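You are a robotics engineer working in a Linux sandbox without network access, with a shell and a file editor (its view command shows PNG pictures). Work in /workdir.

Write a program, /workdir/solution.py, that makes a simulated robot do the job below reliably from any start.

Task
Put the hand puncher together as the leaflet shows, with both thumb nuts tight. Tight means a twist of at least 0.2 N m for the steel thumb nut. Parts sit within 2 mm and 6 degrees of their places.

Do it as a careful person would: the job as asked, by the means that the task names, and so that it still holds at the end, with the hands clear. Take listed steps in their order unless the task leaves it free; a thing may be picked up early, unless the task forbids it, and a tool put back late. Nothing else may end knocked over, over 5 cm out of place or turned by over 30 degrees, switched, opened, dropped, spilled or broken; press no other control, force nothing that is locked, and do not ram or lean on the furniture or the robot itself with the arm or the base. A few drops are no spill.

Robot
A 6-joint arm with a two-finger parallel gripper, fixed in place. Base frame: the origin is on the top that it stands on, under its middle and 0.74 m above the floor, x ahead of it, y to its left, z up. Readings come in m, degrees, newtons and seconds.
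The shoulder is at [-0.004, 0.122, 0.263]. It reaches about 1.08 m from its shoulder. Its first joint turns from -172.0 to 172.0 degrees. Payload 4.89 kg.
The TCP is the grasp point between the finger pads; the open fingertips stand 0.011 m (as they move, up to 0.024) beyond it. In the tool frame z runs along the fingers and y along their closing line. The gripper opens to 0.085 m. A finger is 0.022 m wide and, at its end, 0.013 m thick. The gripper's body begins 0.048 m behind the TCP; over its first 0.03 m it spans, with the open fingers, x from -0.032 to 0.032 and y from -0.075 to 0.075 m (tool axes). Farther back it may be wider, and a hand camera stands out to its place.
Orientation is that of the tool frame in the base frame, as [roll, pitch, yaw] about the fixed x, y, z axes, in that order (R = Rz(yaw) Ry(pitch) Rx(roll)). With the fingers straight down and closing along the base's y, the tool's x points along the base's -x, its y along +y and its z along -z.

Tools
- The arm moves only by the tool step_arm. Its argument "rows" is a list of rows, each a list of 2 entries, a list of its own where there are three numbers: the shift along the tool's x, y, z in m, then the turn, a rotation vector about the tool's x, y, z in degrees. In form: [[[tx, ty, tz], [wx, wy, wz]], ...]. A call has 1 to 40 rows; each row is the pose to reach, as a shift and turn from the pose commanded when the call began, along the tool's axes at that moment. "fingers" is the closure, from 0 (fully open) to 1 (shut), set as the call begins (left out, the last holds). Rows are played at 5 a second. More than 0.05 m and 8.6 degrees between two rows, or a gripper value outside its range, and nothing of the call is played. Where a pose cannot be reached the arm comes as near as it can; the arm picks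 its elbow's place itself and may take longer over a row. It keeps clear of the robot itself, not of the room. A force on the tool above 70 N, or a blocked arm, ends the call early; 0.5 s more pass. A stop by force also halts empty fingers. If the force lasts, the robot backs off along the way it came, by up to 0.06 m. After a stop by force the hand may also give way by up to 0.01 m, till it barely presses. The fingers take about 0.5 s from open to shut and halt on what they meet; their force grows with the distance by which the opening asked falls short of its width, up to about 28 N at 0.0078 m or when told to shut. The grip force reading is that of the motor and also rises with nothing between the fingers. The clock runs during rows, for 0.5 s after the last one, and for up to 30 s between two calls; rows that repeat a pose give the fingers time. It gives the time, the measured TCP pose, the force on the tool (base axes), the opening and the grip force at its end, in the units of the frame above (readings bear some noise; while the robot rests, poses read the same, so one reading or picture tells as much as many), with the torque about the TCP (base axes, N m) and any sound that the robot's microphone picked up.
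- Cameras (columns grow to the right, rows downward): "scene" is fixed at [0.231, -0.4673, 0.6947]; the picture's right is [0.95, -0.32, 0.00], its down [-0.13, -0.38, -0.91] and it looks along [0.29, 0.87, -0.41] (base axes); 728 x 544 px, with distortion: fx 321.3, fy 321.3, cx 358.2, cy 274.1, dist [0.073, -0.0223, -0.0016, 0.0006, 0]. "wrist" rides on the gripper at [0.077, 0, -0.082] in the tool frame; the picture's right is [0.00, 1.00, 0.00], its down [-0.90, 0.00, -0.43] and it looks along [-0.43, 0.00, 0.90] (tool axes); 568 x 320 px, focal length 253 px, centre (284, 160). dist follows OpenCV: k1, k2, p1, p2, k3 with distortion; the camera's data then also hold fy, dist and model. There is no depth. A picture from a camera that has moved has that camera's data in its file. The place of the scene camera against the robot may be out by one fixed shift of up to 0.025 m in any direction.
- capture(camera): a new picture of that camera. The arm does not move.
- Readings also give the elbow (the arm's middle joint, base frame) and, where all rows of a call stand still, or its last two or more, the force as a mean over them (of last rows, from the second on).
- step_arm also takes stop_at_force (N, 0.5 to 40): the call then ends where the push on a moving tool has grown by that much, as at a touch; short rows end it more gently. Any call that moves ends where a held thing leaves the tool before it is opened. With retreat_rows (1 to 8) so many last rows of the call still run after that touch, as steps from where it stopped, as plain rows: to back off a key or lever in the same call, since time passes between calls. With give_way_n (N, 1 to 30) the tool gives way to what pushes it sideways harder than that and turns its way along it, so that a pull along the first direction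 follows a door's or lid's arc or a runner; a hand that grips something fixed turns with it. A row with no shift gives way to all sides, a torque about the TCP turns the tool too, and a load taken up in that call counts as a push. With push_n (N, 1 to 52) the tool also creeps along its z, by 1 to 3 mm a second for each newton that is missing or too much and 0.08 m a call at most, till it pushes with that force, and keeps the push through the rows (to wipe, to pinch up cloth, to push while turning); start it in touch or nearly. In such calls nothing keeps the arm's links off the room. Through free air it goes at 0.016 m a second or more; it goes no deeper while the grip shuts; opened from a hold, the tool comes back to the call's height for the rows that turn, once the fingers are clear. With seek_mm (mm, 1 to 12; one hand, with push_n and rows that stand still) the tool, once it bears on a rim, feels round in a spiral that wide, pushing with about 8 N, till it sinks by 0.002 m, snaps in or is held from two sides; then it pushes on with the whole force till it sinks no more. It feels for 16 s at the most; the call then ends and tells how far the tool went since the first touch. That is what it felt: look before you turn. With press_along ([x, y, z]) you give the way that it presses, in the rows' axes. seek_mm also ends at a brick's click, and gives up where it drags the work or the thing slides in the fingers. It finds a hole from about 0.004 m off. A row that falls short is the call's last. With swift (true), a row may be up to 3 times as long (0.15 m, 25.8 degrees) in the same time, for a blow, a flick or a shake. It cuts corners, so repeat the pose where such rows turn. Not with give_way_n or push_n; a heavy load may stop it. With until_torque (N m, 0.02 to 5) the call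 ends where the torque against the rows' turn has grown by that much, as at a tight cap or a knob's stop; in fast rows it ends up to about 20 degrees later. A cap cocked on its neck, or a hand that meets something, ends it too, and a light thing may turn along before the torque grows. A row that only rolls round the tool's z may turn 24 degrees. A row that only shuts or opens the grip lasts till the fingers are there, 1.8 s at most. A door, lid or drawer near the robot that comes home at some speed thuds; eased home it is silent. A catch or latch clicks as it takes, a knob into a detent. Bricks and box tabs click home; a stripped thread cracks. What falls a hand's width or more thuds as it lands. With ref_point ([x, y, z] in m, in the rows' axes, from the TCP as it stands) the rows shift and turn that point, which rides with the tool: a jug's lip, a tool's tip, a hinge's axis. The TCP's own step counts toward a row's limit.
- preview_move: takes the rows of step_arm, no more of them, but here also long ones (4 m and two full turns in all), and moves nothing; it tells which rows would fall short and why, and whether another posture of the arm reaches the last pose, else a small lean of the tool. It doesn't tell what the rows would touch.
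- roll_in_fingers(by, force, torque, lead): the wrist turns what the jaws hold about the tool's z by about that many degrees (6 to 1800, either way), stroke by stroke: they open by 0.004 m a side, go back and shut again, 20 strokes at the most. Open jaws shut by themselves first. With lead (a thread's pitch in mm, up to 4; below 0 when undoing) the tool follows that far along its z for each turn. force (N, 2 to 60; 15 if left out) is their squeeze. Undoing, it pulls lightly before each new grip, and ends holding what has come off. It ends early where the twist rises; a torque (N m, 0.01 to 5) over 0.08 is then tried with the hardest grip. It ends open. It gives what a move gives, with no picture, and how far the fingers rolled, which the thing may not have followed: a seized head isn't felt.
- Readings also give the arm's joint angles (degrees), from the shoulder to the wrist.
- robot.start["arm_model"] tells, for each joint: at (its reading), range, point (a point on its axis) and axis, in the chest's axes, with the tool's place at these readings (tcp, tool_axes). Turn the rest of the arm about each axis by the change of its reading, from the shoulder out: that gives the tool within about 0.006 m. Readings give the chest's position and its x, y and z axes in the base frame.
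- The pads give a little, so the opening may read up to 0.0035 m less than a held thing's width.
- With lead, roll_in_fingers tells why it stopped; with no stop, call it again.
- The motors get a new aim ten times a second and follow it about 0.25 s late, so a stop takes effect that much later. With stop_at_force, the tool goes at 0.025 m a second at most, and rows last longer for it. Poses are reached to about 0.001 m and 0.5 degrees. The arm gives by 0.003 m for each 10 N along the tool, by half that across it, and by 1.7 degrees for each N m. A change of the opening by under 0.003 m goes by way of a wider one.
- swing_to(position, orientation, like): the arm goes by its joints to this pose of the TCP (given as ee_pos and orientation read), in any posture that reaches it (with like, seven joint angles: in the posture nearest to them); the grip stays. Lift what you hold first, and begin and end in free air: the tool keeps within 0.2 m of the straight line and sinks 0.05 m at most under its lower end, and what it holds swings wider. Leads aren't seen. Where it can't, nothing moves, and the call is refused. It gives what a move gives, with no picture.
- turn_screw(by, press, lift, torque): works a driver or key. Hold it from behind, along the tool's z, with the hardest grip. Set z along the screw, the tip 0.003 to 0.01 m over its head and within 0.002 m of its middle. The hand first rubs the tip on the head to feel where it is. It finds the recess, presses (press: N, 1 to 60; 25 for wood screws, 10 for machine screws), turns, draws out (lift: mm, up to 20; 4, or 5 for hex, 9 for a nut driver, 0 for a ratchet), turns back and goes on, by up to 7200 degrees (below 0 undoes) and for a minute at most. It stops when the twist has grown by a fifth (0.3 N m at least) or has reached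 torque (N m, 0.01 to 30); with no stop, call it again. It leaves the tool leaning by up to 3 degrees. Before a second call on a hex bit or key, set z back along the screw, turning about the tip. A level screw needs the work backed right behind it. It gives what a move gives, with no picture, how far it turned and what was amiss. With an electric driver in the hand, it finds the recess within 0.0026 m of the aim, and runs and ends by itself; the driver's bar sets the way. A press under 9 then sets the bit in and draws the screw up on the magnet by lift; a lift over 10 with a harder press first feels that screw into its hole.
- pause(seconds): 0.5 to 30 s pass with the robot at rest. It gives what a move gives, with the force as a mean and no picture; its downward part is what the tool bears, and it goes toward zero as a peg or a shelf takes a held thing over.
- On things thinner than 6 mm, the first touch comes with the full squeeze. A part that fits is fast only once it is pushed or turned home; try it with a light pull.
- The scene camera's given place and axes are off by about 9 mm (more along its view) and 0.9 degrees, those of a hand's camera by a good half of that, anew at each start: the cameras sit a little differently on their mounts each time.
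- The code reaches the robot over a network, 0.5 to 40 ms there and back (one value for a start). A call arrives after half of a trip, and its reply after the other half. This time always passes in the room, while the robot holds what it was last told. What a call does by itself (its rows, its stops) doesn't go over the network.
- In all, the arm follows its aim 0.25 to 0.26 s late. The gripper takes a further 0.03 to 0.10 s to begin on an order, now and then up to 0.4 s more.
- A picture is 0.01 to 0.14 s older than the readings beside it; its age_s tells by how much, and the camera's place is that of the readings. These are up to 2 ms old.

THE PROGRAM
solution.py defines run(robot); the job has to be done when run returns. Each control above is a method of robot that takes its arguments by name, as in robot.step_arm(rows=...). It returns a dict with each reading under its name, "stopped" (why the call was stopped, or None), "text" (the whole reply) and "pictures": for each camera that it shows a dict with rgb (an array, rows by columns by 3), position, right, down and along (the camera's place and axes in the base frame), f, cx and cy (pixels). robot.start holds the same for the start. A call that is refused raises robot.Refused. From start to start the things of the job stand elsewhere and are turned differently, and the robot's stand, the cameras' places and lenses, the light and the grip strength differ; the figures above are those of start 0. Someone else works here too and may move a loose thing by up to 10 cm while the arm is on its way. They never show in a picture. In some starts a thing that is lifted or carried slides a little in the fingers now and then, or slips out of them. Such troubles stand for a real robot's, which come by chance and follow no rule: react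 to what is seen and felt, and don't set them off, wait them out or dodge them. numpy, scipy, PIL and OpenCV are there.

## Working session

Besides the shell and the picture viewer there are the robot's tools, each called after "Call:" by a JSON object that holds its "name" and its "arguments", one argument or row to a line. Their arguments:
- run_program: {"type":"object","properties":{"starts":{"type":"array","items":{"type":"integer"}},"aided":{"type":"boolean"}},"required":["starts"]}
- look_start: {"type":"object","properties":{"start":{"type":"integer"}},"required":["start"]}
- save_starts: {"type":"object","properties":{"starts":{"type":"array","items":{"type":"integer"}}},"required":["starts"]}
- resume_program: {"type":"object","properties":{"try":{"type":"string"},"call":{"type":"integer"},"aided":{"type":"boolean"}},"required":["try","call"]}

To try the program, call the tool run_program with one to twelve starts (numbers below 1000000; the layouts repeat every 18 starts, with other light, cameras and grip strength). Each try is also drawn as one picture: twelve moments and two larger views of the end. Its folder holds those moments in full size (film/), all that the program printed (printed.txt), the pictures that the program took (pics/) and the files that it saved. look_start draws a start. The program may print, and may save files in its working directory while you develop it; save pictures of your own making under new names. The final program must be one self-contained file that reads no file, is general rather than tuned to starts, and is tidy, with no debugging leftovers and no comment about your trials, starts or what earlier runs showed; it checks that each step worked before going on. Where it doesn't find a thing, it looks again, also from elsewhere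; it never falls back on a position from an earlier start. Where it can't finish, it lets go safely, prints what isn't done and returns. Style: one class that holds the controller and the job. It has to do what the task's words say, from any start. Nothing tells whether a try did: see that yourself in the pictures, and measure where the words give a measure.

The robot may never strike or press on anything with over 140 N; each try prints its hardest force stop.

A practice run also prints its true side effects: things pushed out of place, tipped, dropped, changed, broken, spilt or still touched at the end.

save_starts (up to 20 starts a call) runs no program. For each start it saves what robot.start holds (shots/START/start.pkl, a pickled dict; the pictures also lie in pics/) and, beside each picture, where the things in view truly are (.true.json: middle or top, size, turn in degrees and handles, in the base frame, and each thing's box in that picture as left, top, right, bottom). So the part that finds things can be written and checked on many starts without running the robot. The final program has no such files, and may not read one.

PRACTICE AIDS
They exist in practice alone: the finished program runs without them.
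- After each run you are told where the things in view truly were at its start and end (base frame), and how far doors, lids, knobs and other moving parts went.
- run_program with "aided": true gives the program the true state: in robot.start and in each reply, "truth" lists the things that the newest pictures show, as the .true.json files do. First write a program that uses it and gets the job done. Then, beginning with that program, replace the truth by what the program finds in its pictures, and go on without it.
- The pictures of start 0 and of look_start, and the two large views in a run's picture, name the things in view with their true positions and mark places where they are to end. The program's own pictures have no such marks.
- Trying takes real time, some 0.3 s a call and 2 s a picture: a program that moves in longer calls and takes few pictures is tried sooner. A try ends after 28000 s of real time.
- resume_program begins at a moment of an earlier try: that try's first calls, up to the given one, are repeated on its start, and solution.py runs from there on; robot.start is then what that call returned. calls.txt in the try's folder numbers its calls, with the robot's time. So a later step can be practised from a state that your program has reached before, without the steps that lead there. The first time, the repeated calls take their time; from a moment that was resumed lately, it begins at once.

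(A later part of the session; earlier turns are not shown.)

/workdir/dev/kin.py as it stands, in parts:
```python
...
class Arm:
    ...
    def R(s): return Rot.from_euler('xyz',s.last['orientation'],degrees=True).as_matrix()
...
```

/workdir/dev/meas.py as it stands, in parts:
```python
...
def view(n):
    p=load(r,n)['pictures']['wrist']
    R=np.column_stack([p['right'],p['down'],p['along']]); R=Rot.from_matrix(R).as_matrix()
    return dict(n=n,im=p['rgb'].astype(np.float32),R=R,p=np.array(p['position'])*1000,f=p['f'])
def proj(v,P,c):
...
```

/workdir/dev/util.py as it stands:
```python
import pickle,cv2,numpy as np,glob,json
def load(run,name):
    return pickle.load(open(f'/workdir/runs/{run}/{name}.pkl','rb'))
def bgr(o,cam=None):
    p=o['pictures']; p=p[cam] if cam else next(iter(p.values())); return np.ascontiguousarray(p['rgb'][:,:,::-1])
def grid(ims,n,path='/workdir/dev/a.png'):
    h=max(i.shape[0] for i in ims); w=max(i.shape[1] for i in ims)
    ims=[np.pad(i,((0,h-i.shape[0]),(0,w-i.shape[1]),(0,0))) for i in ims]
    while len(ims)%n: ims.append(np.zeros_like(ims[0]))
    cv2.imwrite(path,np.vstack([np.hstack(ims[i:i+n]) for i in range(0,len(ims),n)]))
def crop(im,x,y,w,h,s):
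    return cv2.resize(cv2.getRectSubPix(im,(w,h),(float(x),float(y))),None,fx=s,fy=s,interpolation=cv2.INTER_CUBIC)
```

View /workdir/dev/a.png

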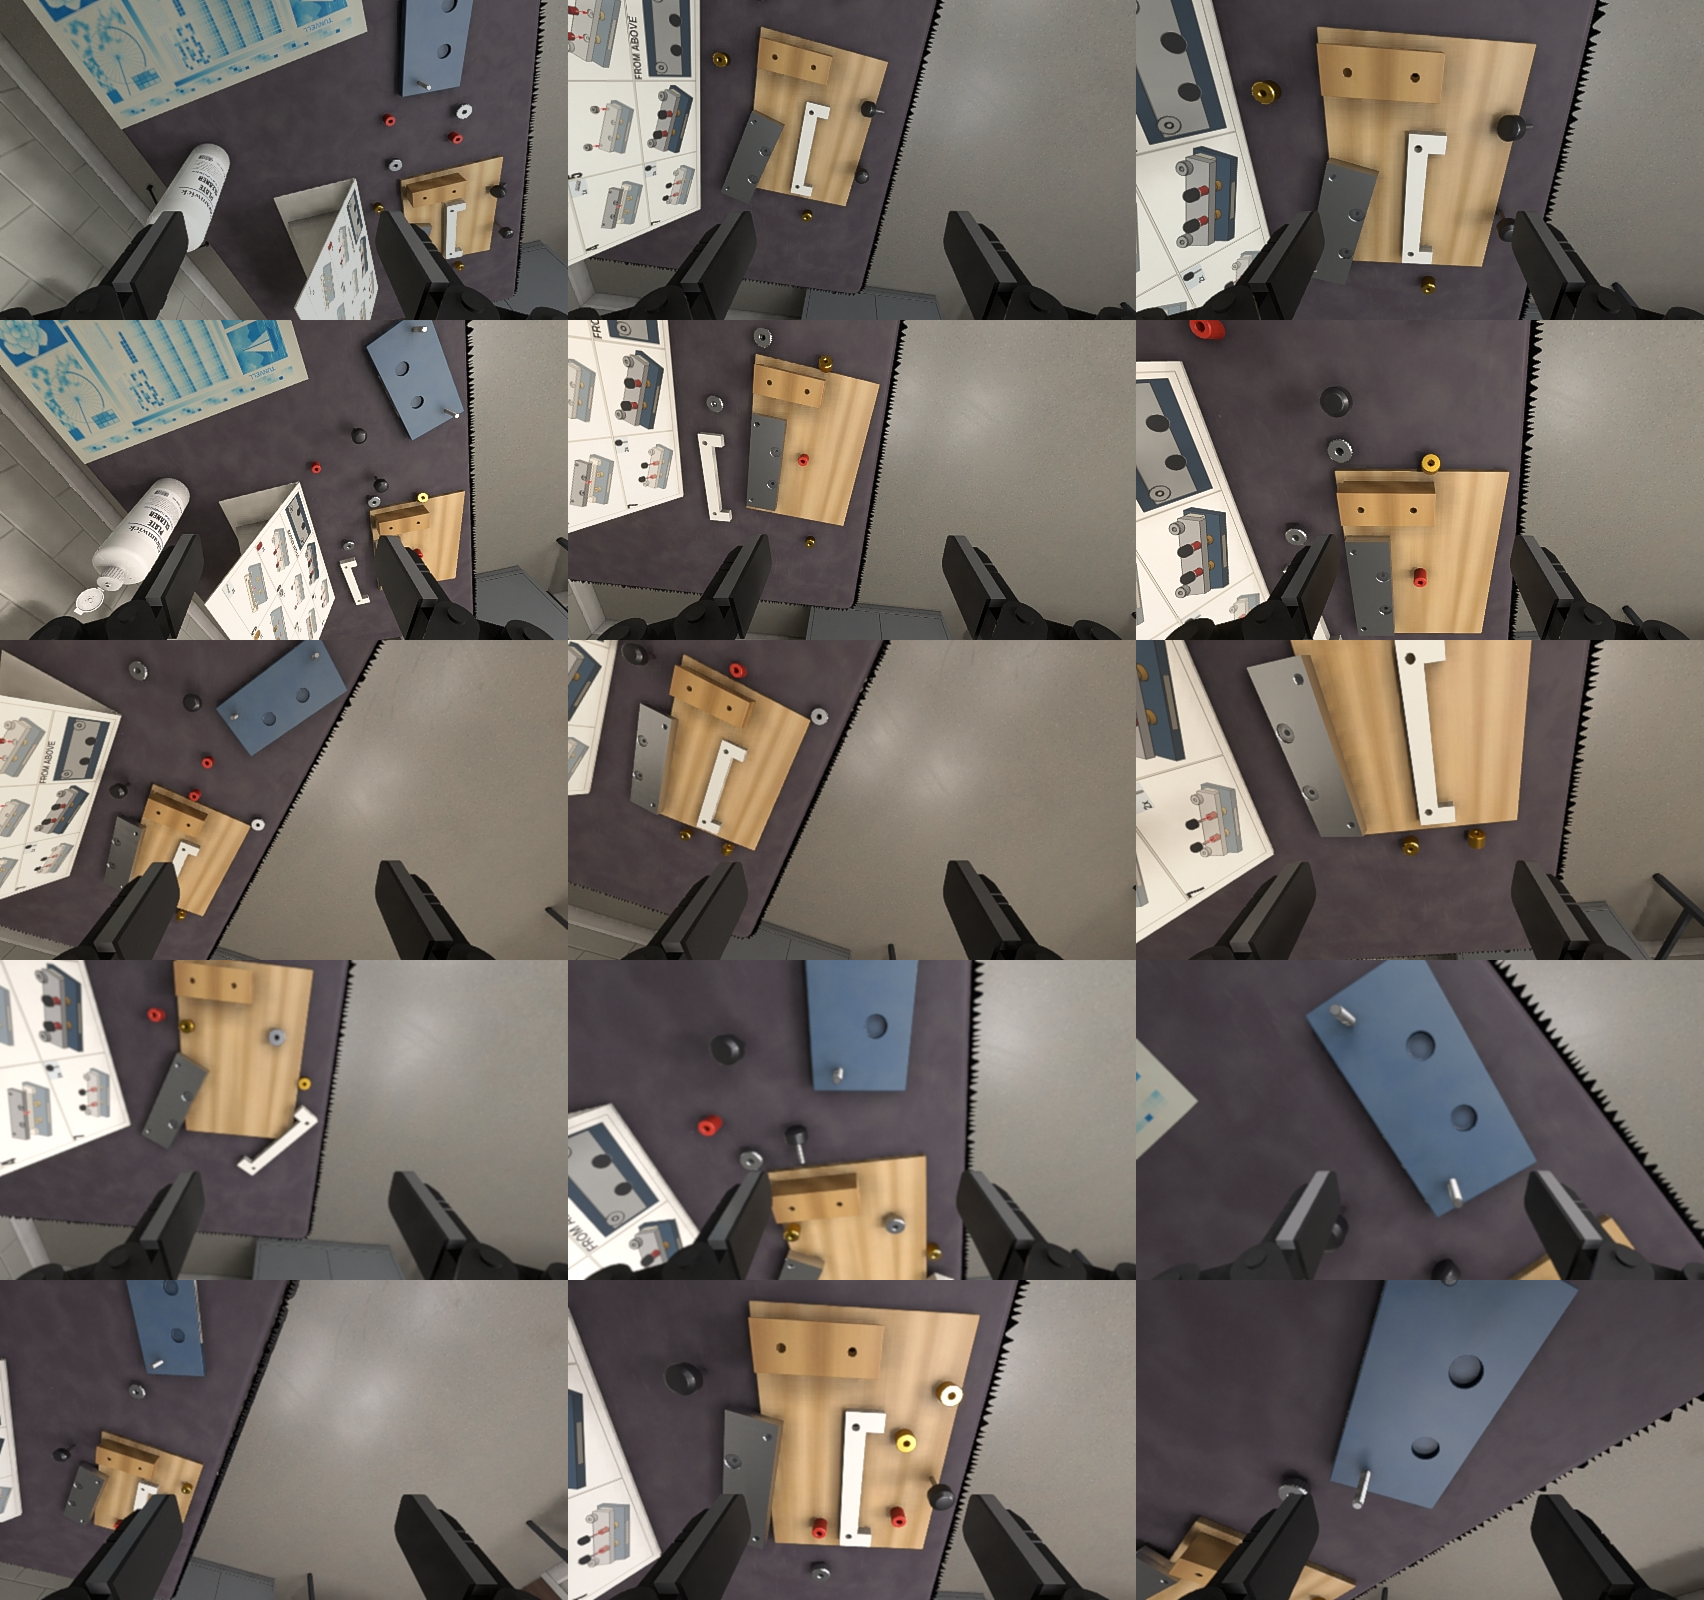

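```bash
mkdir -p /workdir/src; cd /workdir/src; cat > 10_geometry.py <<'EOF'
"""Assembles the hand puncher: dies, stop strip, guide bar, thumb nuts, springs, pins.

Everything is found with the wrist camera by fitting edge models of the parts to its
pictures. Grasps and paths are checked against a height map of what has been found.
Lengths are in metres and angles in degrees, unless a name or comment says otherwise.
"""
from types import SimpleNamespace as Record

import cv2
import numpy as np
from scipy import ndimage
from scipy.spatial.transform import Rotation

MM = 0.001
UP = np.array([0.0, 0.0, 1.0])
FLAT = np.array([1.0, 1.0, 0.0])


# ---------------------------------------------------------------- geometry

def norm(v):
    return np.linalg.norm(v, axis=-1)


def unit(v):
    v = np.asarray(v, float)
    return v / np.maximum(norm(v), 1e-12)[..., None]


def turn(axis, degrees):
    return Rotation.from_rotvec(unit(axis) * degrees, degrees=True).as_matrix()


def turn_vector(R):
    return Rotation.from_matrix(R).as_rotvec(degrees=True)


def angle(a, b):
    return np.degrees(np.arctan2(norm(np.cross(a, b)), np.dot(a, b)))


def heading(v):
    return np.degrees(np.arctan2(v[1], v[0]))


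def along(degrees):
    return np.array([np.cos(np.radians(degrees)), np.sin(np.radians(degrees)), 0.0])


def tip_over(a, b):
    """The shortest rotation that takes direction a to direction b."""
    axis = np.cross(a, b)
    return turn(axis if norm(axis) > 1e-9 else np.cross(a, [0.6, 0.8, 0.1]), angle(a, b))


def grid(*axes):
    return np.stack(np.meshgrid(*axes, indexing="ij"), -1).reshape(-1, len(axes))


def spread(low, high, step):
    return np.linspace(low, high, int(np.ceil((high - low) / step)) + 1)


def circle(x, y, z, radius, count):
    t = (np.arange(count) + 0.5) * 2 * np.pi / count
    out = np.column_stack([np.cos(t), np.sin(t), 0 * t])
    return np.array([x, y, z]) + radius * out, np.cross(UP, out)


def segment(a, b, step):
    a, b = np.array(a, float), np.array(b, float)
    count = max(2, int(round(norm(b - a) / step)))
    t = (np.arange(count)[:, None] + 0.5) / count
    return a + (b - a) * t, np.tile(unit(b - a), (count, 1))


def rectangle(x0, x1, y0, y1):
    return [(x0, y0), (x1, y0), (x1, y1), (x0, y1)]


def box_corners(box):
    return grid(box[0:2], box[2:4], box[4:6])


def box_skin(box, step):
    points = grid(*(spread(box[k], box[k + 1], step) for k in (0, 2, 4)))
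    return points[(np.isclose(points, box[0::2]) | np.isclose(points, box[1::2])).any(1)]


def drum_skin(drum, step):
    x, y, radius, z0, z1 = drum
    rings = [(z, radius) for z in spread(z0, z1, step)]
    rings += [(z, r) for z in (z0, z1) for r in spread(0, radius, step)[1:-1]]
    return np.vstack([circle(x, y, z, r, int(6.3 * r / step) + 4)[0] for z, r in rings])


def shape(colour, boxes=(), drums=(), outlines=(), holes=(), lines=(), step=8):
    """A part's model from sizes in mm; its origin is the middle of its underside.

    boxes: (x0, x1, y0, y1, z0, z1); drums: (x, y, radius, z0, z1); holes: (x, y, z, radius);
    outlines: (corners, heights).
    """
    edges = [segment(a, b, step) for a, b in lines]
    for corners, heights in outlines:
        for a, b in zip(corners, corners[1:] + corners[:1]):
            edges += [segment((*a, z), (*b, z), step) for z in heights]
    edges += [circle(x, y, z, r, 12 if r < 6 else 20) for x, y, z, r in holes]
    edges += [circle(x, y, z, r, 8 if r < 5 else 24) for x, y, r, *ends in drums for z in ends]
    boxes, drums = np.reshape(boxes, (-1, 6)) * MM, np.reshape(drums, (-1, 5)) * MM
    skin = np.vstack([box_skin(b, step * MM / 2) for b in boxes] + [drum_skin(d, 2 * MM) for d in drums])
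    return Record(colour=colour, boxes=boxes, drums=drums, skin=skin,
                  points=np.vstack([e[0] for e in edges]) * MM, tangents=np.vstack([e[1] for e in edges]),
                  middle=(skin.min(0) + skin.max(0)) / 2, size=np.ptp(skin, axis=0), round=not len(boxes))


STRIP_OUTLINE = [(-95, 20.5), (-95, -20.5), (-69, -20.5), (-69, -1), (69, -1), (69, -20.5), (95, -20.5), (95, 20.5)]
SHAPES = {
    "base": shape("blue", boxes=[(-100, 100, -50, 50, 0, 17)], drums=[(x, 22, 3.8, 17, 54) for x in (-78, 78)],
                  outlines=[(rectangle(-100, 100, -50, 50), [17])], holes=[(x, -15, 17, 11.5) for x in (-34, 34)]),
    "strip": shape("white", boxes=[(-95, 95, -1, 20.5, 0, 13), (-95, -69, -20.5, 20.5, 0, 13), (69, 95, -20.5, 20.5, 0, 13)],
                   outlines=[(STRIP_OUTLINE, [0, 13])], holes=[(x, 10, 13, 4.5) for x in (-78, 78)], step=6),
    "bar": shape("grey", boxes=[(-95, 95, -29, 29, 0, 14)], outlines=[(rectangle(-95, 95, -29, 29), [0, 14])],
                 holes=[(x, 18.5, 14, 4.5) for x in (-78, 78)] + [(x, -18.5, 14, 10) for x in (-34, 34)], step=7),
    "die": shape("brass", drums=[(0, 0, 11, 0, 17)], holes=[(0, 0, z, 4) for z in (0, 17)]),
    "nut": shape("grey", drums=[(0, 0, 13.3, 0, 15)], holes=[(0, 0, z, 4.8) for z in (0, 15)]),
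    "spring": shape("red", drums=[(0, 0, 9.5, 0, 20)], holes=[(0, 0, z, 4) for z in (0, 20)]),
    "pin": shape("black", drums=[(0, 0, 14, 31, 44), (0, 0, 9, 44, 48.5), (0, 0, 2.75, 0, 31)]),
    "board": shape("wood", boxes=[(-150, 150, -105, 105, 0, 9), (95, 135, 5, 105, 9, 41)],
                   outlines=[(rectangle(-150, 150, -105, 105), [9]), (rectangle(95, 135, 5, 105), [41])], step=10),
}


def body(kind, R, p):
    return Record(kind=kind, shape=SHAPES[kind], R=np.array(R, float), p=np.array(p, float))


def centred(kind, R, centre):
    return body(kind, R, centre - R @ SHAPES[kind].middle)


def centre(thing):
    return thing.p + thing.R @ thing.shape.middle


def skin(thing):
    return thing.shape.skin @ thing.R.T + thing.p


def edges(thing, eye):
    """Points and tangents of the edges of a thing, with its round sides as seen from the eye."""
    points, tangents = [thing.shape.points], [thing.shape.tangents]
    local = (eye - thing.p) @ thing.R
    for x, y, radius, z0, z1 in thing.shape.drums:
        to_eye = (local - [x, y, 0]) * FLAT
        if norm(to_eye) > 1.5 * radius and z1 - z0 > 8 * MM:
            ahead = radius / norm(to_eye)
            for side in (-1, 1):
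                foot = [x, y, 0] + radius * (ahead * unit(to_eye) + side * np.sqrt(1 - ahead ** 2) * np.cross(UP, unit(to_eye)))
                line = segment(foot + z0 * UP, foot + z1 * UP, 3 * MM)
                points.append(line[0])
                tangents.append(line[1])
    return np.vstack(points) @ thing.R.T + thing.p, np.vstack(tangents) @ thing.R.T


def hidden(points, eye, things, shrink=0.25 * MM):
    """Which points have one of the things between them and the eye."""
    out = np.zeros(len(points), bool)
    for thing in things:
        start = (points - thing.p) @ thing.R
        ray = (eye - thing.p) @ thing.R - start + 1e-12
        for box in thing.shape.boxes:
            t0, t1 = (box[0::2] + shrink - start) / ray, (box[1::2] - shrink - start) / ray
            out |= np.maximum(np.minimum(t0, t1).max(1), 0) < np.minimum(np.maximum(t0, t1).min(1), 1)
        for x, y, radius, z0, z1 in thing.shape.drums:
            offset = start[:, :2] - [x, y]
            t0, t1 = (z0 + shrink - start[:, 2]) / ray[:, 2], (z1 - shrink - start[:, 2]) / ray[:, 2]
            low, high = np.maximum(np.minimum(t0, t1), 0), np.minimum(np.maximum(t0, t1), 1)
            nearest = np.clip(-(offset * ray[:, :2]).sum(1) / (ray[:, :2] ** 2).sum(1), low, high)
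            out |= (low < high) & (norm(offset + nearest[:, None] * ray[:, :2]) < radius - shrink)
    return out

EOF
cat > 20_arm.py <<'EOF'

# ---------------------------------------------------------------- arm and hand

SHOULDER = np.array([0.06, 0.0, 0.263])
UPPER_ARM, FOREARM, SIDE_STEP, WRIST_STEP, HAND_LENGTH = 0.425, 0.392, 0.134, 0.1, 0.242
ROLL_LIMIT = 168
FULL_OPENING = 0.0855
CAMERA_PLACE = np.array([0.077, 0.0, -0.082])
CAMERA_AXIS = np.array([-0.429, 0.0, 0.903])


def tool_axes(facing, lean=0.0):
    """Fingers down, the camera looking toward `facing`; a positive lean swings the fingers that way."""
    return turn(UP, facing) @ turn([0, 1, 0], 180 - lean)


def wrist_frame(p, z):
    wrist = p - HAND_LENGTH * z
    reach = (wrist - SHOULDER) * FLAT
    ahead = along(heading(reach) - np.degrees(np.arcsin(min(SIDE_STEP / norm(reach), 1))))
    left = np.cross(UP, ahead)
    return wrist, ahead, left, unit(np.cross(z, left))


def posture(p, R):
    """Where the arm's joints lie for a tool pose, its roll, and the reach it has to spare."""
    wrist, ahead, left, link = wrist_frame(p, R[:, 2])
    knuckle = wrist - WRIST_STEP * link - SIDE_STEP * left
    span = norm(knuckle - SHOULDER)
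    way = (knuckle - SHOULDER) / span
    part = min((UPPER_ARM ** 2 - FOREARM ** 2 + span ** 2) / (2 * span), UPPER_ARM)
    elbow = SHOULDER + part * way + np.sqrt(UPPER_ARM ** 2 - part ** 2) * np.cross(way, left)
    roll = np.degrees(np.arctan2(np.cross(-link, R[:, 0]) @ R[:, 2], -link @ R[:, 0]))
    return Record(wrist=wrist, knuckle=knuckle, elbow=elbow, left=left, link=link, roll=roll,
                  spare=UPPER_ARM + FOREARM - span)


def rolled(p, z, roll):
    """The tool's axes at p, given its z and the angle of the last joint."""
    x = turn(z, roll) @ -wrist_frame(p, z)[3]
    return np.column_stack([x, np.cross(z, x), z])


def finger_depth(opening):
    """How far the fingertips stand beyond the TCP."""
    return 0.0243 - 0.055 * (1 - np.sqrt(1 - ((opening / 2 - 0.005) / 0.05715) ** 2))


def finger_boxes(opening):
    """The pad, the middle link and the knuckle of each finger as boxes in the tool frame."""
    y, z = opening / 2, finger_depth(opening)
    one = np.array([(-0.011, 0.011, y, y + 0.009, z - 0.040, z),
                    (-0.011, 0.011, y, y + 0.014, z - 0.040, z - 0.012),
                    (-0.015, 0.015, y + 0.005, y + 0.031, z - 0.062, z - 0.036),
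                    (-0.020, 0.020, y + 0.001, y + 0.020, z - 0.062, z - 0.038),
                    (-0.020, 0.020, 0.0, max(y + 0.033, 0.066), -0.105, z - 0.060)])
    return np.vstack([one, one[:, [0, 1, 3, 2, 4, 5]] * [1, 1, -1, -1, 1, 1]])

EOF
cat > 30_vision.py <<'EOF'

# ---------------------------------------------------------------- pictures

def prepare(shot, opening, tool_p, tool_R):
    """A wrist picture with its colour logarithms, edge tensor and the pixels that the fingers leave free."""
    logs = np.log(cv2.GaussianBlur(shot["rgb"].astype(np.float32), (0, 0), 0.6) + 20)
    gx, gy = (cv2.Scharr(logs, -1, *order, scale=1 / 32) for order in ((1, 0), (0, 1)))
    axes = Rotation.from_matrix(np.column_stack([shot["right"], shot["down"], shot["along"]])).as_matrix()
    return Record(rgb=shot["rgb"], tensor=np.dstack([(gx * gx).sum(2), (gx * gy).sum(2), (gy * gy).sum(2)]),
                  given_p=np.array(shot["position"], float), given_R=axes, f=shot["f"],
                  middle=np.array([shot["cx"], shot["cy"]]) - 0.5, opening=opening, tool_p=tool_p, tool_R=tool_R)


def mount(view, error, margin=4):
    """Corrects the camera's place by its mounting error (shift, turn) and masks the fingers."""
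    view.p = view.given_p + view.given_R @ error[:3]
    view.R = view.given_R @ Rotation.from_rotvec(error[3:]).as_matrix()
    if margin:
        taken = np.zeros(view.rgb.shape[:2], np.uint8)
        for box in finger_boxes(view.opening):
            box[4] = max(box[4], -0.075)
            corners = project(view, box_corners(box) @ view.tool_R.T + view.tool_p)
            cv2.fillConvexPoly(taken, cv2.convexHull(np.int32(np.round(corners))), 1)
        view.free = 1 - cv2.dilate(taken, np.ones((2 * margin + 1,) * 2, np.uint8))
        view.free[:2] = view.free[-2:] = view.free[:, :2] = view.free[:, -2:] = 0


def project(view, points):
    local = (points - view.p) @ view.R
    return local[..., :2] / np.maximum(local[..., 2:], 1e-3) * view.f + view.middle


def sample(image, pixels, how=cv2.INTER_LINEAR):
    pixels = np.asarray(pixels, np.float32)
    rows = pixels.reshape(-1, pixels.shape[-2], 2)
    if not rows.size:
        return np.zeros(pixels.shape[:-1] + image.shape[2:], image.dtype)
    return cv2.remap(image, rows, None, how).reshape(pixels.shape[:-1] + image.shape[2:])


def in_sight(view, points, things=()):
    free = sample(view.free, project(view, points), cv2.INTER_NEAREST) > 0
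    return free & ~hidden(points, view.p, things)


def seen_edges(view, thing, others):
    """The visible edge points of a thing with their pixels and the edges' normals in the picture."""
    points, tangents = edges(thing, view.p)
    keep = in_sight(view, points, [thing]) & ~hidden(points, view.p, others, -0.5 * MM)
    points, tangents = points[keep], tangents[keep]
    pixels = project(view, points)
    way = unit(project(view, points + 1e-4 * tangents) - pixels)
    return points, pixels, np.column_stack([-way[:, 1], way[:, 0]])


def contrast(view, pixels, normals, how=cv2.INTER_LINEAR):
    """The colour gradient along the normals, less the one across them."""
    J = sample(view.tensor, pixels, how)
    nx, ny = normals[..., 0], normals[..., 1]
    through = J[..., 0] * nx * nx + 2 * J[..., 1] * nx * ny + J[..., 2] * ny * ny
    return np.sqrt(np.maximum(3 * through - 2 * (J[..., 0] + J[..., 2]), 0))


def strength(contrasts):
    return contrasts ** 2 / (contrasts ** 2 + 0.04 ** 2)


def match_edges(view, thing, others, reach):
    """For each visible edge point: the picture's edge nearby, as an offset in pixels with a weight,
    and the pixels by which the point moves across the edge for each metre in space."""
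    points, pixels, normals = seen_edges(view, thing, others)
    steps = spread(-2 * reach - 1, 2 * reach + 1, 0.5)
    profile = contrast(view, pixels[:, None] + normals[:, None] * steps[:, None], normals[:, None], cv2.INTER_CUBIC)
    before, here, after = profile[:, :-2], profile[:, 1:-1], profile[:, 2:]
    worth = (here > before) * (here >= after) * np.sqrt(here) * strength(here) * np.exp(-0.5 * (steps[1:-1] / reach) ** 2)
    best = np.arange(len(points)), worth.argmax(1)
    before, here, after = before[best], here[best], after[best]
    shift = np.clip(0.5 * (after - before) / np.maximum(2 * here - before - after, 1e-9), -0.5, 0.5)
    offsets = steps[1:-1][best[1]] + shift * (steps[1] - steps[0])
    local = (points - view.p) @ view.R
    rates = np.column_stack([normals, -(normals * local[:, :2]).sum(1) / local[:, 2]]) * view.f / local[:, 2:]
    weights = (worth[best] > 0) * strength(here) / (1 + (2 * offsets / reach) ** 2)
    return points, offsets, weights, rates @ view.R.T


def moved(thing, shift, spin):
    return centred(thing.kind, Rotation.from_rotvec(spin).as_matrix() @ thing.R, centre(thing) + shift)


def stiffness(shift, spin, axes=np.eye(3)):
    """Weights that tie a fit to its first guess, from the doubts (mm, degrees) along the given axes."""
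    out = np.zeros((6, 6))
    out[:3, :3] = axes @ np.diag((np.ones(3) * shift * MM) ** -2.0) @ axes.T
    out[3:, 3:] = axes @ np.diag(np.radians(np.ones(3) * spin) ** -2.0) @ axes.T
    return out


RESTING = stiffness([20, 20, 0.03], [0.03, 0.03, 20])
LOOSE = stiffness(6, 10)


def fit(thing, views, others, ties, reaches=(4, 3, 2, 1.5, 1.2, 1, 1), guess=None):
    """Moves a model until its edges lie on those in the pictures."""
    guess = guess or thing
    for reach in reaches:
        normal = ties.copy()
        pull = ties @ np.r_[centre(guess) - centre(thing), np.radians(turn_vector(guess.R @ thing.R.T))]
        for view in views:
            points, offsets, weights, rates = match_edges(view, thing, others, reach)
            jacobian = np.hstack([rates, np.cross(points - centre(thing), rates)])
            normal += jacobian.T * weights @ jacobian
            pull += jacobian.T * weights @ offsets
        step = np.linalg.solve(normal, pull)
        thing = moved(thing, step[:3], step[3:])
    return thing

EOF
cd ../dev; cat > lib.py <<'EOF'
import glob,pickle,sys,os
sys.path.insert(0,'/workdir/dev')
from util import *
exec(compile(''.join(open(f).read() for f in sorted(glob.glob('/workdir/src/*.py'))),'/workdir/dev/all.py','exec'))
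open('/workdir/dev/all.py','w').write(''.join(open(f).read() for f in sorted(glob.glob('/workdir/src/*.py'))))
from util import grid as tile
exec('def grid(*axes):\n    return np.stack(np.meshgrid(*axes, indexing="ij"), -1).reshape(-1, len(axes))')
np.set_printoptions(precision=3, suppress=True, linewidth=170)
STARTS=[0,1,2,3,4,5,7,9,10,11,14,16]
NAMES={'hand punch base':'base','stop strip':'strip','guide bar':'bar','punch die':'die','rubber spring':'spring','punch pin':'pin','steel thumb nut':'nut','punch parts board':'board','leaflet':'leaflet'}
def dataset(s,run='007'):
    V={};T={}
    for f in sorted(glob.glob(f'/workdir/runs/{run}_start{s}/*.pkl')):
        n=os.path.basename(f)[:-4]; o=pickle.load(open(f,'rb'))
        for t in o.get('truth',[]):
            if t['name'] in NAMES: T[(t['name'],tuple(np.round(t['centre'],2)))]=t
        if 'wrist' in o['pictures']:
            st=o['state']; v=prepare(o['pictures']['wrist'],st['opening'],np.array(st['ee_pos']),Rotation.from_euler('xyz',st['orientation'],degrees=True).as_matrix()); v.name=n; mount(v,np.zeros(6),12); V[n]=v
    B=[]
    for t in T.values():
        k=NAMES[t['name']]
        if k in SHAPES: b=centred(k,turn(UP,t['yaw']),np.array(t['centre'])); b.tilt=t['tilt']; b.t=t; B.append(b)
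    return V,B
def draw(v,things,s=2,around=None,size=(120,120),mask=False,occl=True):
    im=cv2.resize(np.ascontiguousarray(v.rgb[:,:,::-1]),None,fx=s,fy=s,interpolation=cv2.INTER_CUBIC)
    if mask:
        c,_=cv2.findContours(cv2.resize(v.free,None,fx=s,fy=s,interpolation=0),cv2.RETR_LIST,cv2.CHAIN_APPROX_NONE); cv2.drawContours(im,c,-1,(255,255,0),1)
    for t in things:
        for a in seen_edges(v,t,[o for o in things if o is not t] if occl else [])[1]: cv2.circle(im,tuple((((a+.5)*s-.5)*16).astype(int)),14,(0,255,0),-1,cv2.LINE_AA,4)
    if around is not None:
        u=(project(v,around)+.5)*s; im=cv2.getRectSubPix(im,(int(size[0]*s),int(size[1]*s)),(float(round(u[0]))+.5,float(round(u[1]))+.5))
    return im
EOF
cat > t1.py <<'EOF'
from lib import *
def calibrate(base,views):
    err=np.zeros(6); guess=base
    for reach in (12,10,8,6,4,3,2,1.5,1.2,1,1,1):
        N=np.zeros((12,12)); N[:6,:6]=RESTING; N[6:,6:]=stiffness(6,1)
        b=N@np.r_[centre(guess)-centre(base),np.radians(turn_vector(guess.R@base.R.T)),-err]
        for v in views:
            P,o,w,r=match_edges(v,base,[],reach)
            J=np.hstack([r,np.cross(P-centre(base),r),-r@v.R,-np.cross(P-v.p,r)@v.R]); N+=J.T*w@J; b+=J.T*w@o
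        x=np.linalg.solve(N,b); base=moved(base,x[:3],x[3:6]); err=err+x[6:]
        for v in views: mount(v,err,0)
    return base,err
if __name__=='__main__':
  E={}
  for s in STARTS:
    V,B=dataset(s); b0=[b for b in B if b.kind=='base'][0]
    vs=[V[n] for n in ('b0','b1','b2','b3','o1','s5')]
    b,err=calibrate(b0,vs); E[s]=err
    res=[]
    for v in vs[:4]:
        f=fit(b,[v],[],RESTING,(1,1,1)); res.append(norm(f.p-b.p)*1000)
    print(s,err[:3]*1000,np.degrees(err[3:]),(b.p-b0.p)*1000,np.array(res))
  pickle.dump(E,open('cal.pkl','wb'))
  V,B=dataset(0)
  for v in V.values(): mount(v,E[0])
  B=[fit(b,[V[n] for n in V if n[0] in 'sc'],[],RESTING) if b.kind in('strip','board') else b for b in B]
  tile([draw(V['s1'],B,mask=True),draw(V['s2'],B,mask=True)],1)
EOF
python3 t1.py
```

```text
0 [ 1.088 -0.059  3.859] [-0.066 -0.083  0.003] [-0.261 -0.189  0.002] [0.076 0.213 0.216 0.118]
1 [-5.791  0.541  1.355] [ 0.533 -0.006  0.118] [0.574 0.082 0.001] [0.117 0.225 0.228 0.236]
2 [-3.355 -0.813 -0.301] [ 0.065 -0.846 -0.272] [-0.608  0.004 -0.001] [0.132 0.333 0.118 0.104]
3 [ 0.048 -0.417 -0.634] [-0.72  -0.196  0.119] [-0.48   0.122 -0.001] [0.093 0.073 0.043 0.026]
4 [ 2.452 -1.625 -9.203] [ 0.207 -0.224  0.388] [-0.465 -0.373 -0.003] [0.115 0.169 0.188 0.227]
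5 [ 2.245  0.44  10.672] [-0.248 -0.443 -0.191] [-0.299  0.475 -0.001] [0.183 0.033 0.154 0.108]
7 [-4.05  -3.277 -7.404] [ 0.209  0.434 -0.485] [-0.041 -0.334 -0.   ] [0.136 0.112 0.078 0.114]
9 [ 3.683 -2.138  7.988] [ 0.473 -0.219  0.454] [0.329 0.105 0.002] [0.039 0.11  0.022 0.121]
10 [-1.106  1.778 17.339] [-0.015 -0.323  0.026] [-0.062 -0.121 -0.001] [0.168 0.054 0.012 0.143]
11 [-1.853  1.199  1.624] [-0.013 -0.399 -0.033] [-0.244  0.221  0.001] [0.056 0.043 0.077 0.138]
14 [ 4.503  1.189 -2.746] [-0.312 -0.165  0.504] [ 0.032 -0.178 -0.003] [0.183 0.197 0.057 0.138]
16 [-3.661  0.783 -1.452] [0.319 0.128 0.195] [-0.246 -0.97  -0.004] [0.13  0.162 0.212 0.102]
```

View /workdir/dev/a.png

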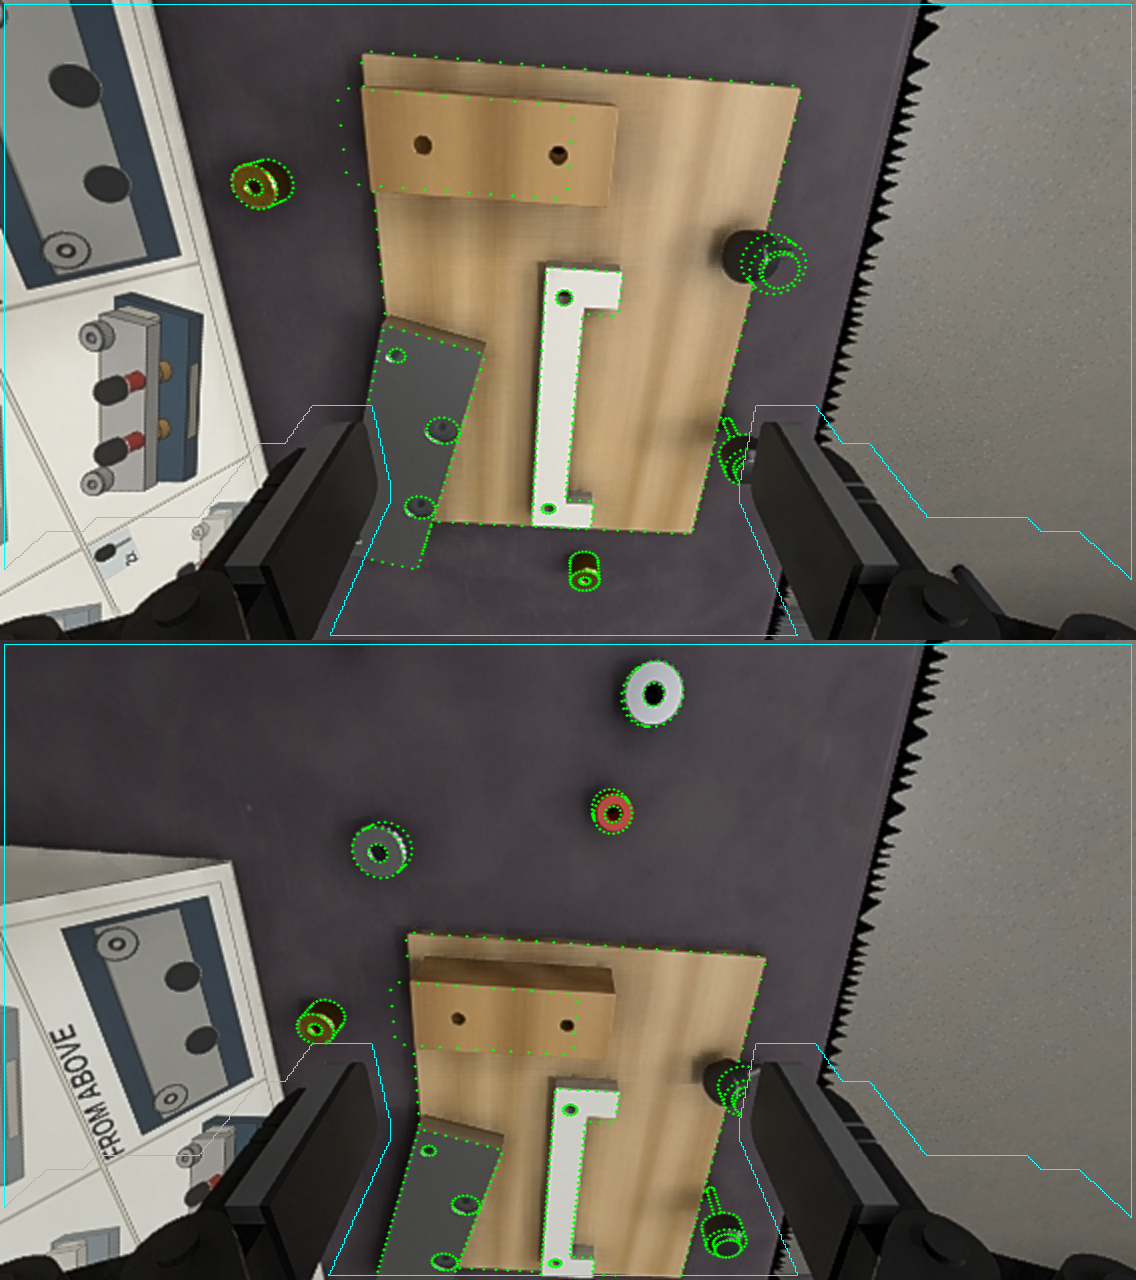

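```bash
cd /workdir/dev; cat > t2.py <<'EOF'
from lib import *
import lib
E=pickle.load(open('cal.pkl','rb'))
D={s:dataset(s) for s in [0,2,3,4,5,7,9,10,11,14,16]}
for s in D:
    for v in D[s][0].values(): mount(v,E[s])
def strip(q):
    o=[(-q['L'],q['W']),(-q['L'],-q['W']),(-q['a'],-q['W']),(-q['a'],q['b']),(q['a'],q['b']),(q['a'],-q['W']),(q['L'],-q['W']),(q['L'],q['W'])]
    return shape('',boxes=[(-q['L'],q['L'],q['b'],q['W'],0,q['H']),(-q['L'],-q['a'],-q['W'],q['W'],0,q['H']),(q['a'],q['L'],-q['W'],q['W'],0,q['H'])],outlines=[(o,[0,q['H']])],holes=[(x,q['hy'],q['H'],q['hr']) for x in(-q['hx'],q['hx'])],step=6)
def bar(q): return shape('',boxes=[(-q['L'],q['L'],-q['W'],q['W'],0,q['H'])],outlines=[(rectangle(-q['L'],q['L'],-q['W'],q['W']),[0,q['H']])],holes=[(x,q['hy'],q['H'],q['hr']) for x in(-q['hx'],q['hx'])]+[(x,q['qy'],q['H'],q['qr']) for x in(-q['qx'],q['qx'])],step=7)
def base(q): return shape('',boxes=[(-q['L'],q['L'],-q['W'],q['W'],0,q['H'])],drums=[(x,q['hy'],q['hr'],q['H'],q['T']) for x in(-q['hx'],q['hx'])],outlines=[(rectangle(-q['L'],q['L'],-q['W'],q['W']),[q['H']])],holes=[(x,q['qy'],q['H'],q['qr']) for x in(-q['qx'],q['qx'])],step=7)
def ring(q): return shape('',drums=[(0,0,q['r'],q['z0'],q['z1'])],holes=[(0,0,q['zh'],q['h'])])
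def pin(q): return shape('',drums=[(0,0,q['r'],q['z0'],q['z1']),(0,0,q['r2'],q['z1'],q['z2']),(0,0,q['s'],0,q['z0'])])
def board(q): return shape('',boxes=[(-q['L'],q['L'],-q['W'],q['W'],0,q['H']),(q['x0'],q['x1'],q['y0'],q['y1'],9,q['T'])],outlines=[(rectangle(-q['L'],q['L'],-q['W'],q['W']),[q['H']]),(rectangle(q['x0'],q['x1'],q['y0'],q['y1']),[q['T']])],holes=[(q['hx'],y,q['T'],q['hr']) for y in (q['ha'],q['hb'])],step=10)
M={'base':(base,dict(L=100,W=50,H=17,hx=78,hy=22,hr=3.8,T=54,qx=34,qy=-15,qr=11.5)),'strip':(strip,dict(L=95,W=20.5,H=13,a=70,b=-1,hx=78,hy=10,hr=4.5)),
'bar':(bar,dict(L=95,W=29,H=14,hx=78,hy=18.5,hr=4.5,qx=34,qy=-18.5,qr=10)),
'die':(ring,dict(r=11,z0=0,z1=16.5,zh=17,h=4)),'nut':(ring,dict(r=13,z0=0,z1=14.5,zh=15,h=4.8)),'spring':(ring,dict(r=9.5,z0=0,z1=19.5,zh=20,h=4)),
'pin':(pin,dict(r=14,z0=31,z1=44,r2=9,z2=48.5,s=2.75)),'board':(board,dict(L=150,W=105,H=9,x0=93,x1=136,y0=-14,y1=94,T=41,hx=115,ha=10,hb=70,hr=4))}
for kind,(mk,q) in M.items():
    SHAPES[kind]=mk(q); I=[]
    for s,(V,B) in D.items():
        for b in B:
            if b.kind==kind and b.tilt==0:
                p=b.p.copy(); p[2]=0.009 if b.t['foot_top_z'][0]>0.005 else 0
                I.append([body(kind,b.R,p),[v for n,v in V.items() if n[0] in 'scb' and norm(v.p-p)<(0.35 if kind in('board','strip','bar') else 0.25)],[o for o in B if o is not b and o.kind!='board']])
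    K=list(q)
    for reach in (3,2,1.5,1.2,1,1):
        SHAPES[kind]=mk(q); SH=[mk({**q,k:q[k]+0.01}) for k in K]; N=np.eye(len(K))*.3; g=np.zeros(len(K))
        for it in I:
            b=it[0]=fit(body(kind,it[0].R,it[0].p),it[1],it[2],RESTING,(reach,reach))
            for v in it[1]:
                P,o,w,r=match_edges(v,b,it[2],reach); A=edges(b,v.p)[0]
                if not len(P): continue
                idx=norm(P[:,None]-A).argmin(1); J=[]
                for sh in SH:
                    A2=edges(Record(shape=sh,R=b.R,p=b.p),v.p)[0]; J.append(((A2-A)[idx]*r).sum(1)/0.01 if A2.shape==A.shape else np.zeros(len(P)))
                J=np.array(J).T; N+=J.T*w@J; g+=J.T*w@o
        q={k:q[k]+d for k,d in zip(K,np.linalg.solve(N,g))}
    print(kind,len(I),{k:round(float(v),2) for k,v in q.items()})
# leaflet: face corners from white mask
ims=[]
for s in (0,9,16):
    V,B=D[s]; t=[t for n in ('o2','s2','s1','o1') for t in load('007_start%d'%s,n)['truth'] if t['name']=='leaflet'][0]
    R=turn(UP,t['yaw']); c=np.array(t['centre'])*FLAT
    for n in ('o0','o1'):
        v=V[n]; im=draw(v,[],1)
        P=np.array([[-210,-96.5,0],[210,-96.5,0],[210,85,265],[-210,85,265]])*MM@R.T+c
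        cv2.polylines(im,[np.int32(project(v,P))],True,(0,0,255),1); ims.append(im)
tile(ims,2)
EOF
python3 t2.py
```

```text
base 11 {'L': 99.79, 'W': 49.9, 'H': 17.23, 'hx': 78.12, 'hy': 22.13, 'hr': 3.79, 'T': 53.27, 'qx': 34.02, 'qy': -14.89, 'qr': 11.42}
strip 8 {'L': 94.98, 'W': 20.65, 'H': 12.88, 'a': 72.92, 'b': -1.48, 'hx': 77.9, 'hy': 9.52, 'hr': 4.04}
bar 8 {'L': 94.88, 'W': 29.13, 'H': 14.09, 'hx': 77.77, 'hy': 18.39, 'hr': 3.96, 'qx': 33.92, 'qy': -18.77, 'qr': 9.72}
die 18 {'r': 10.82, 'z0': 1.61, 'z1': 15.73, 'zh': 17.64, 'h': 3.9}
nut 21 {'r': 13.01, 'z0': 0.97, 'z1': 15.24, 'zh': 14.58, 'h': 4.39}
spring 22 {'r': 9.2, 'z0': 1.87, 'z1': 19.35, 'zh': 19.46, 'h': 3.55}
pin 21 {'r': 13.46, 'z0': 31.49, 'z1': 44.01, 'r2': 8.76, 'z2': 48.75, 's': 2.85}
board 11 {'L': 149.9, 'W': 105.08, 'H': 8.67, 'x0': 93.13, 'x1': 136.69, 'y0': -14.97, 'y1': 94.92, 'T': 41.05, 'hx': 114.84, 'ha': 9.96, 'hb': 69.95, 'hr': 3.67}
```

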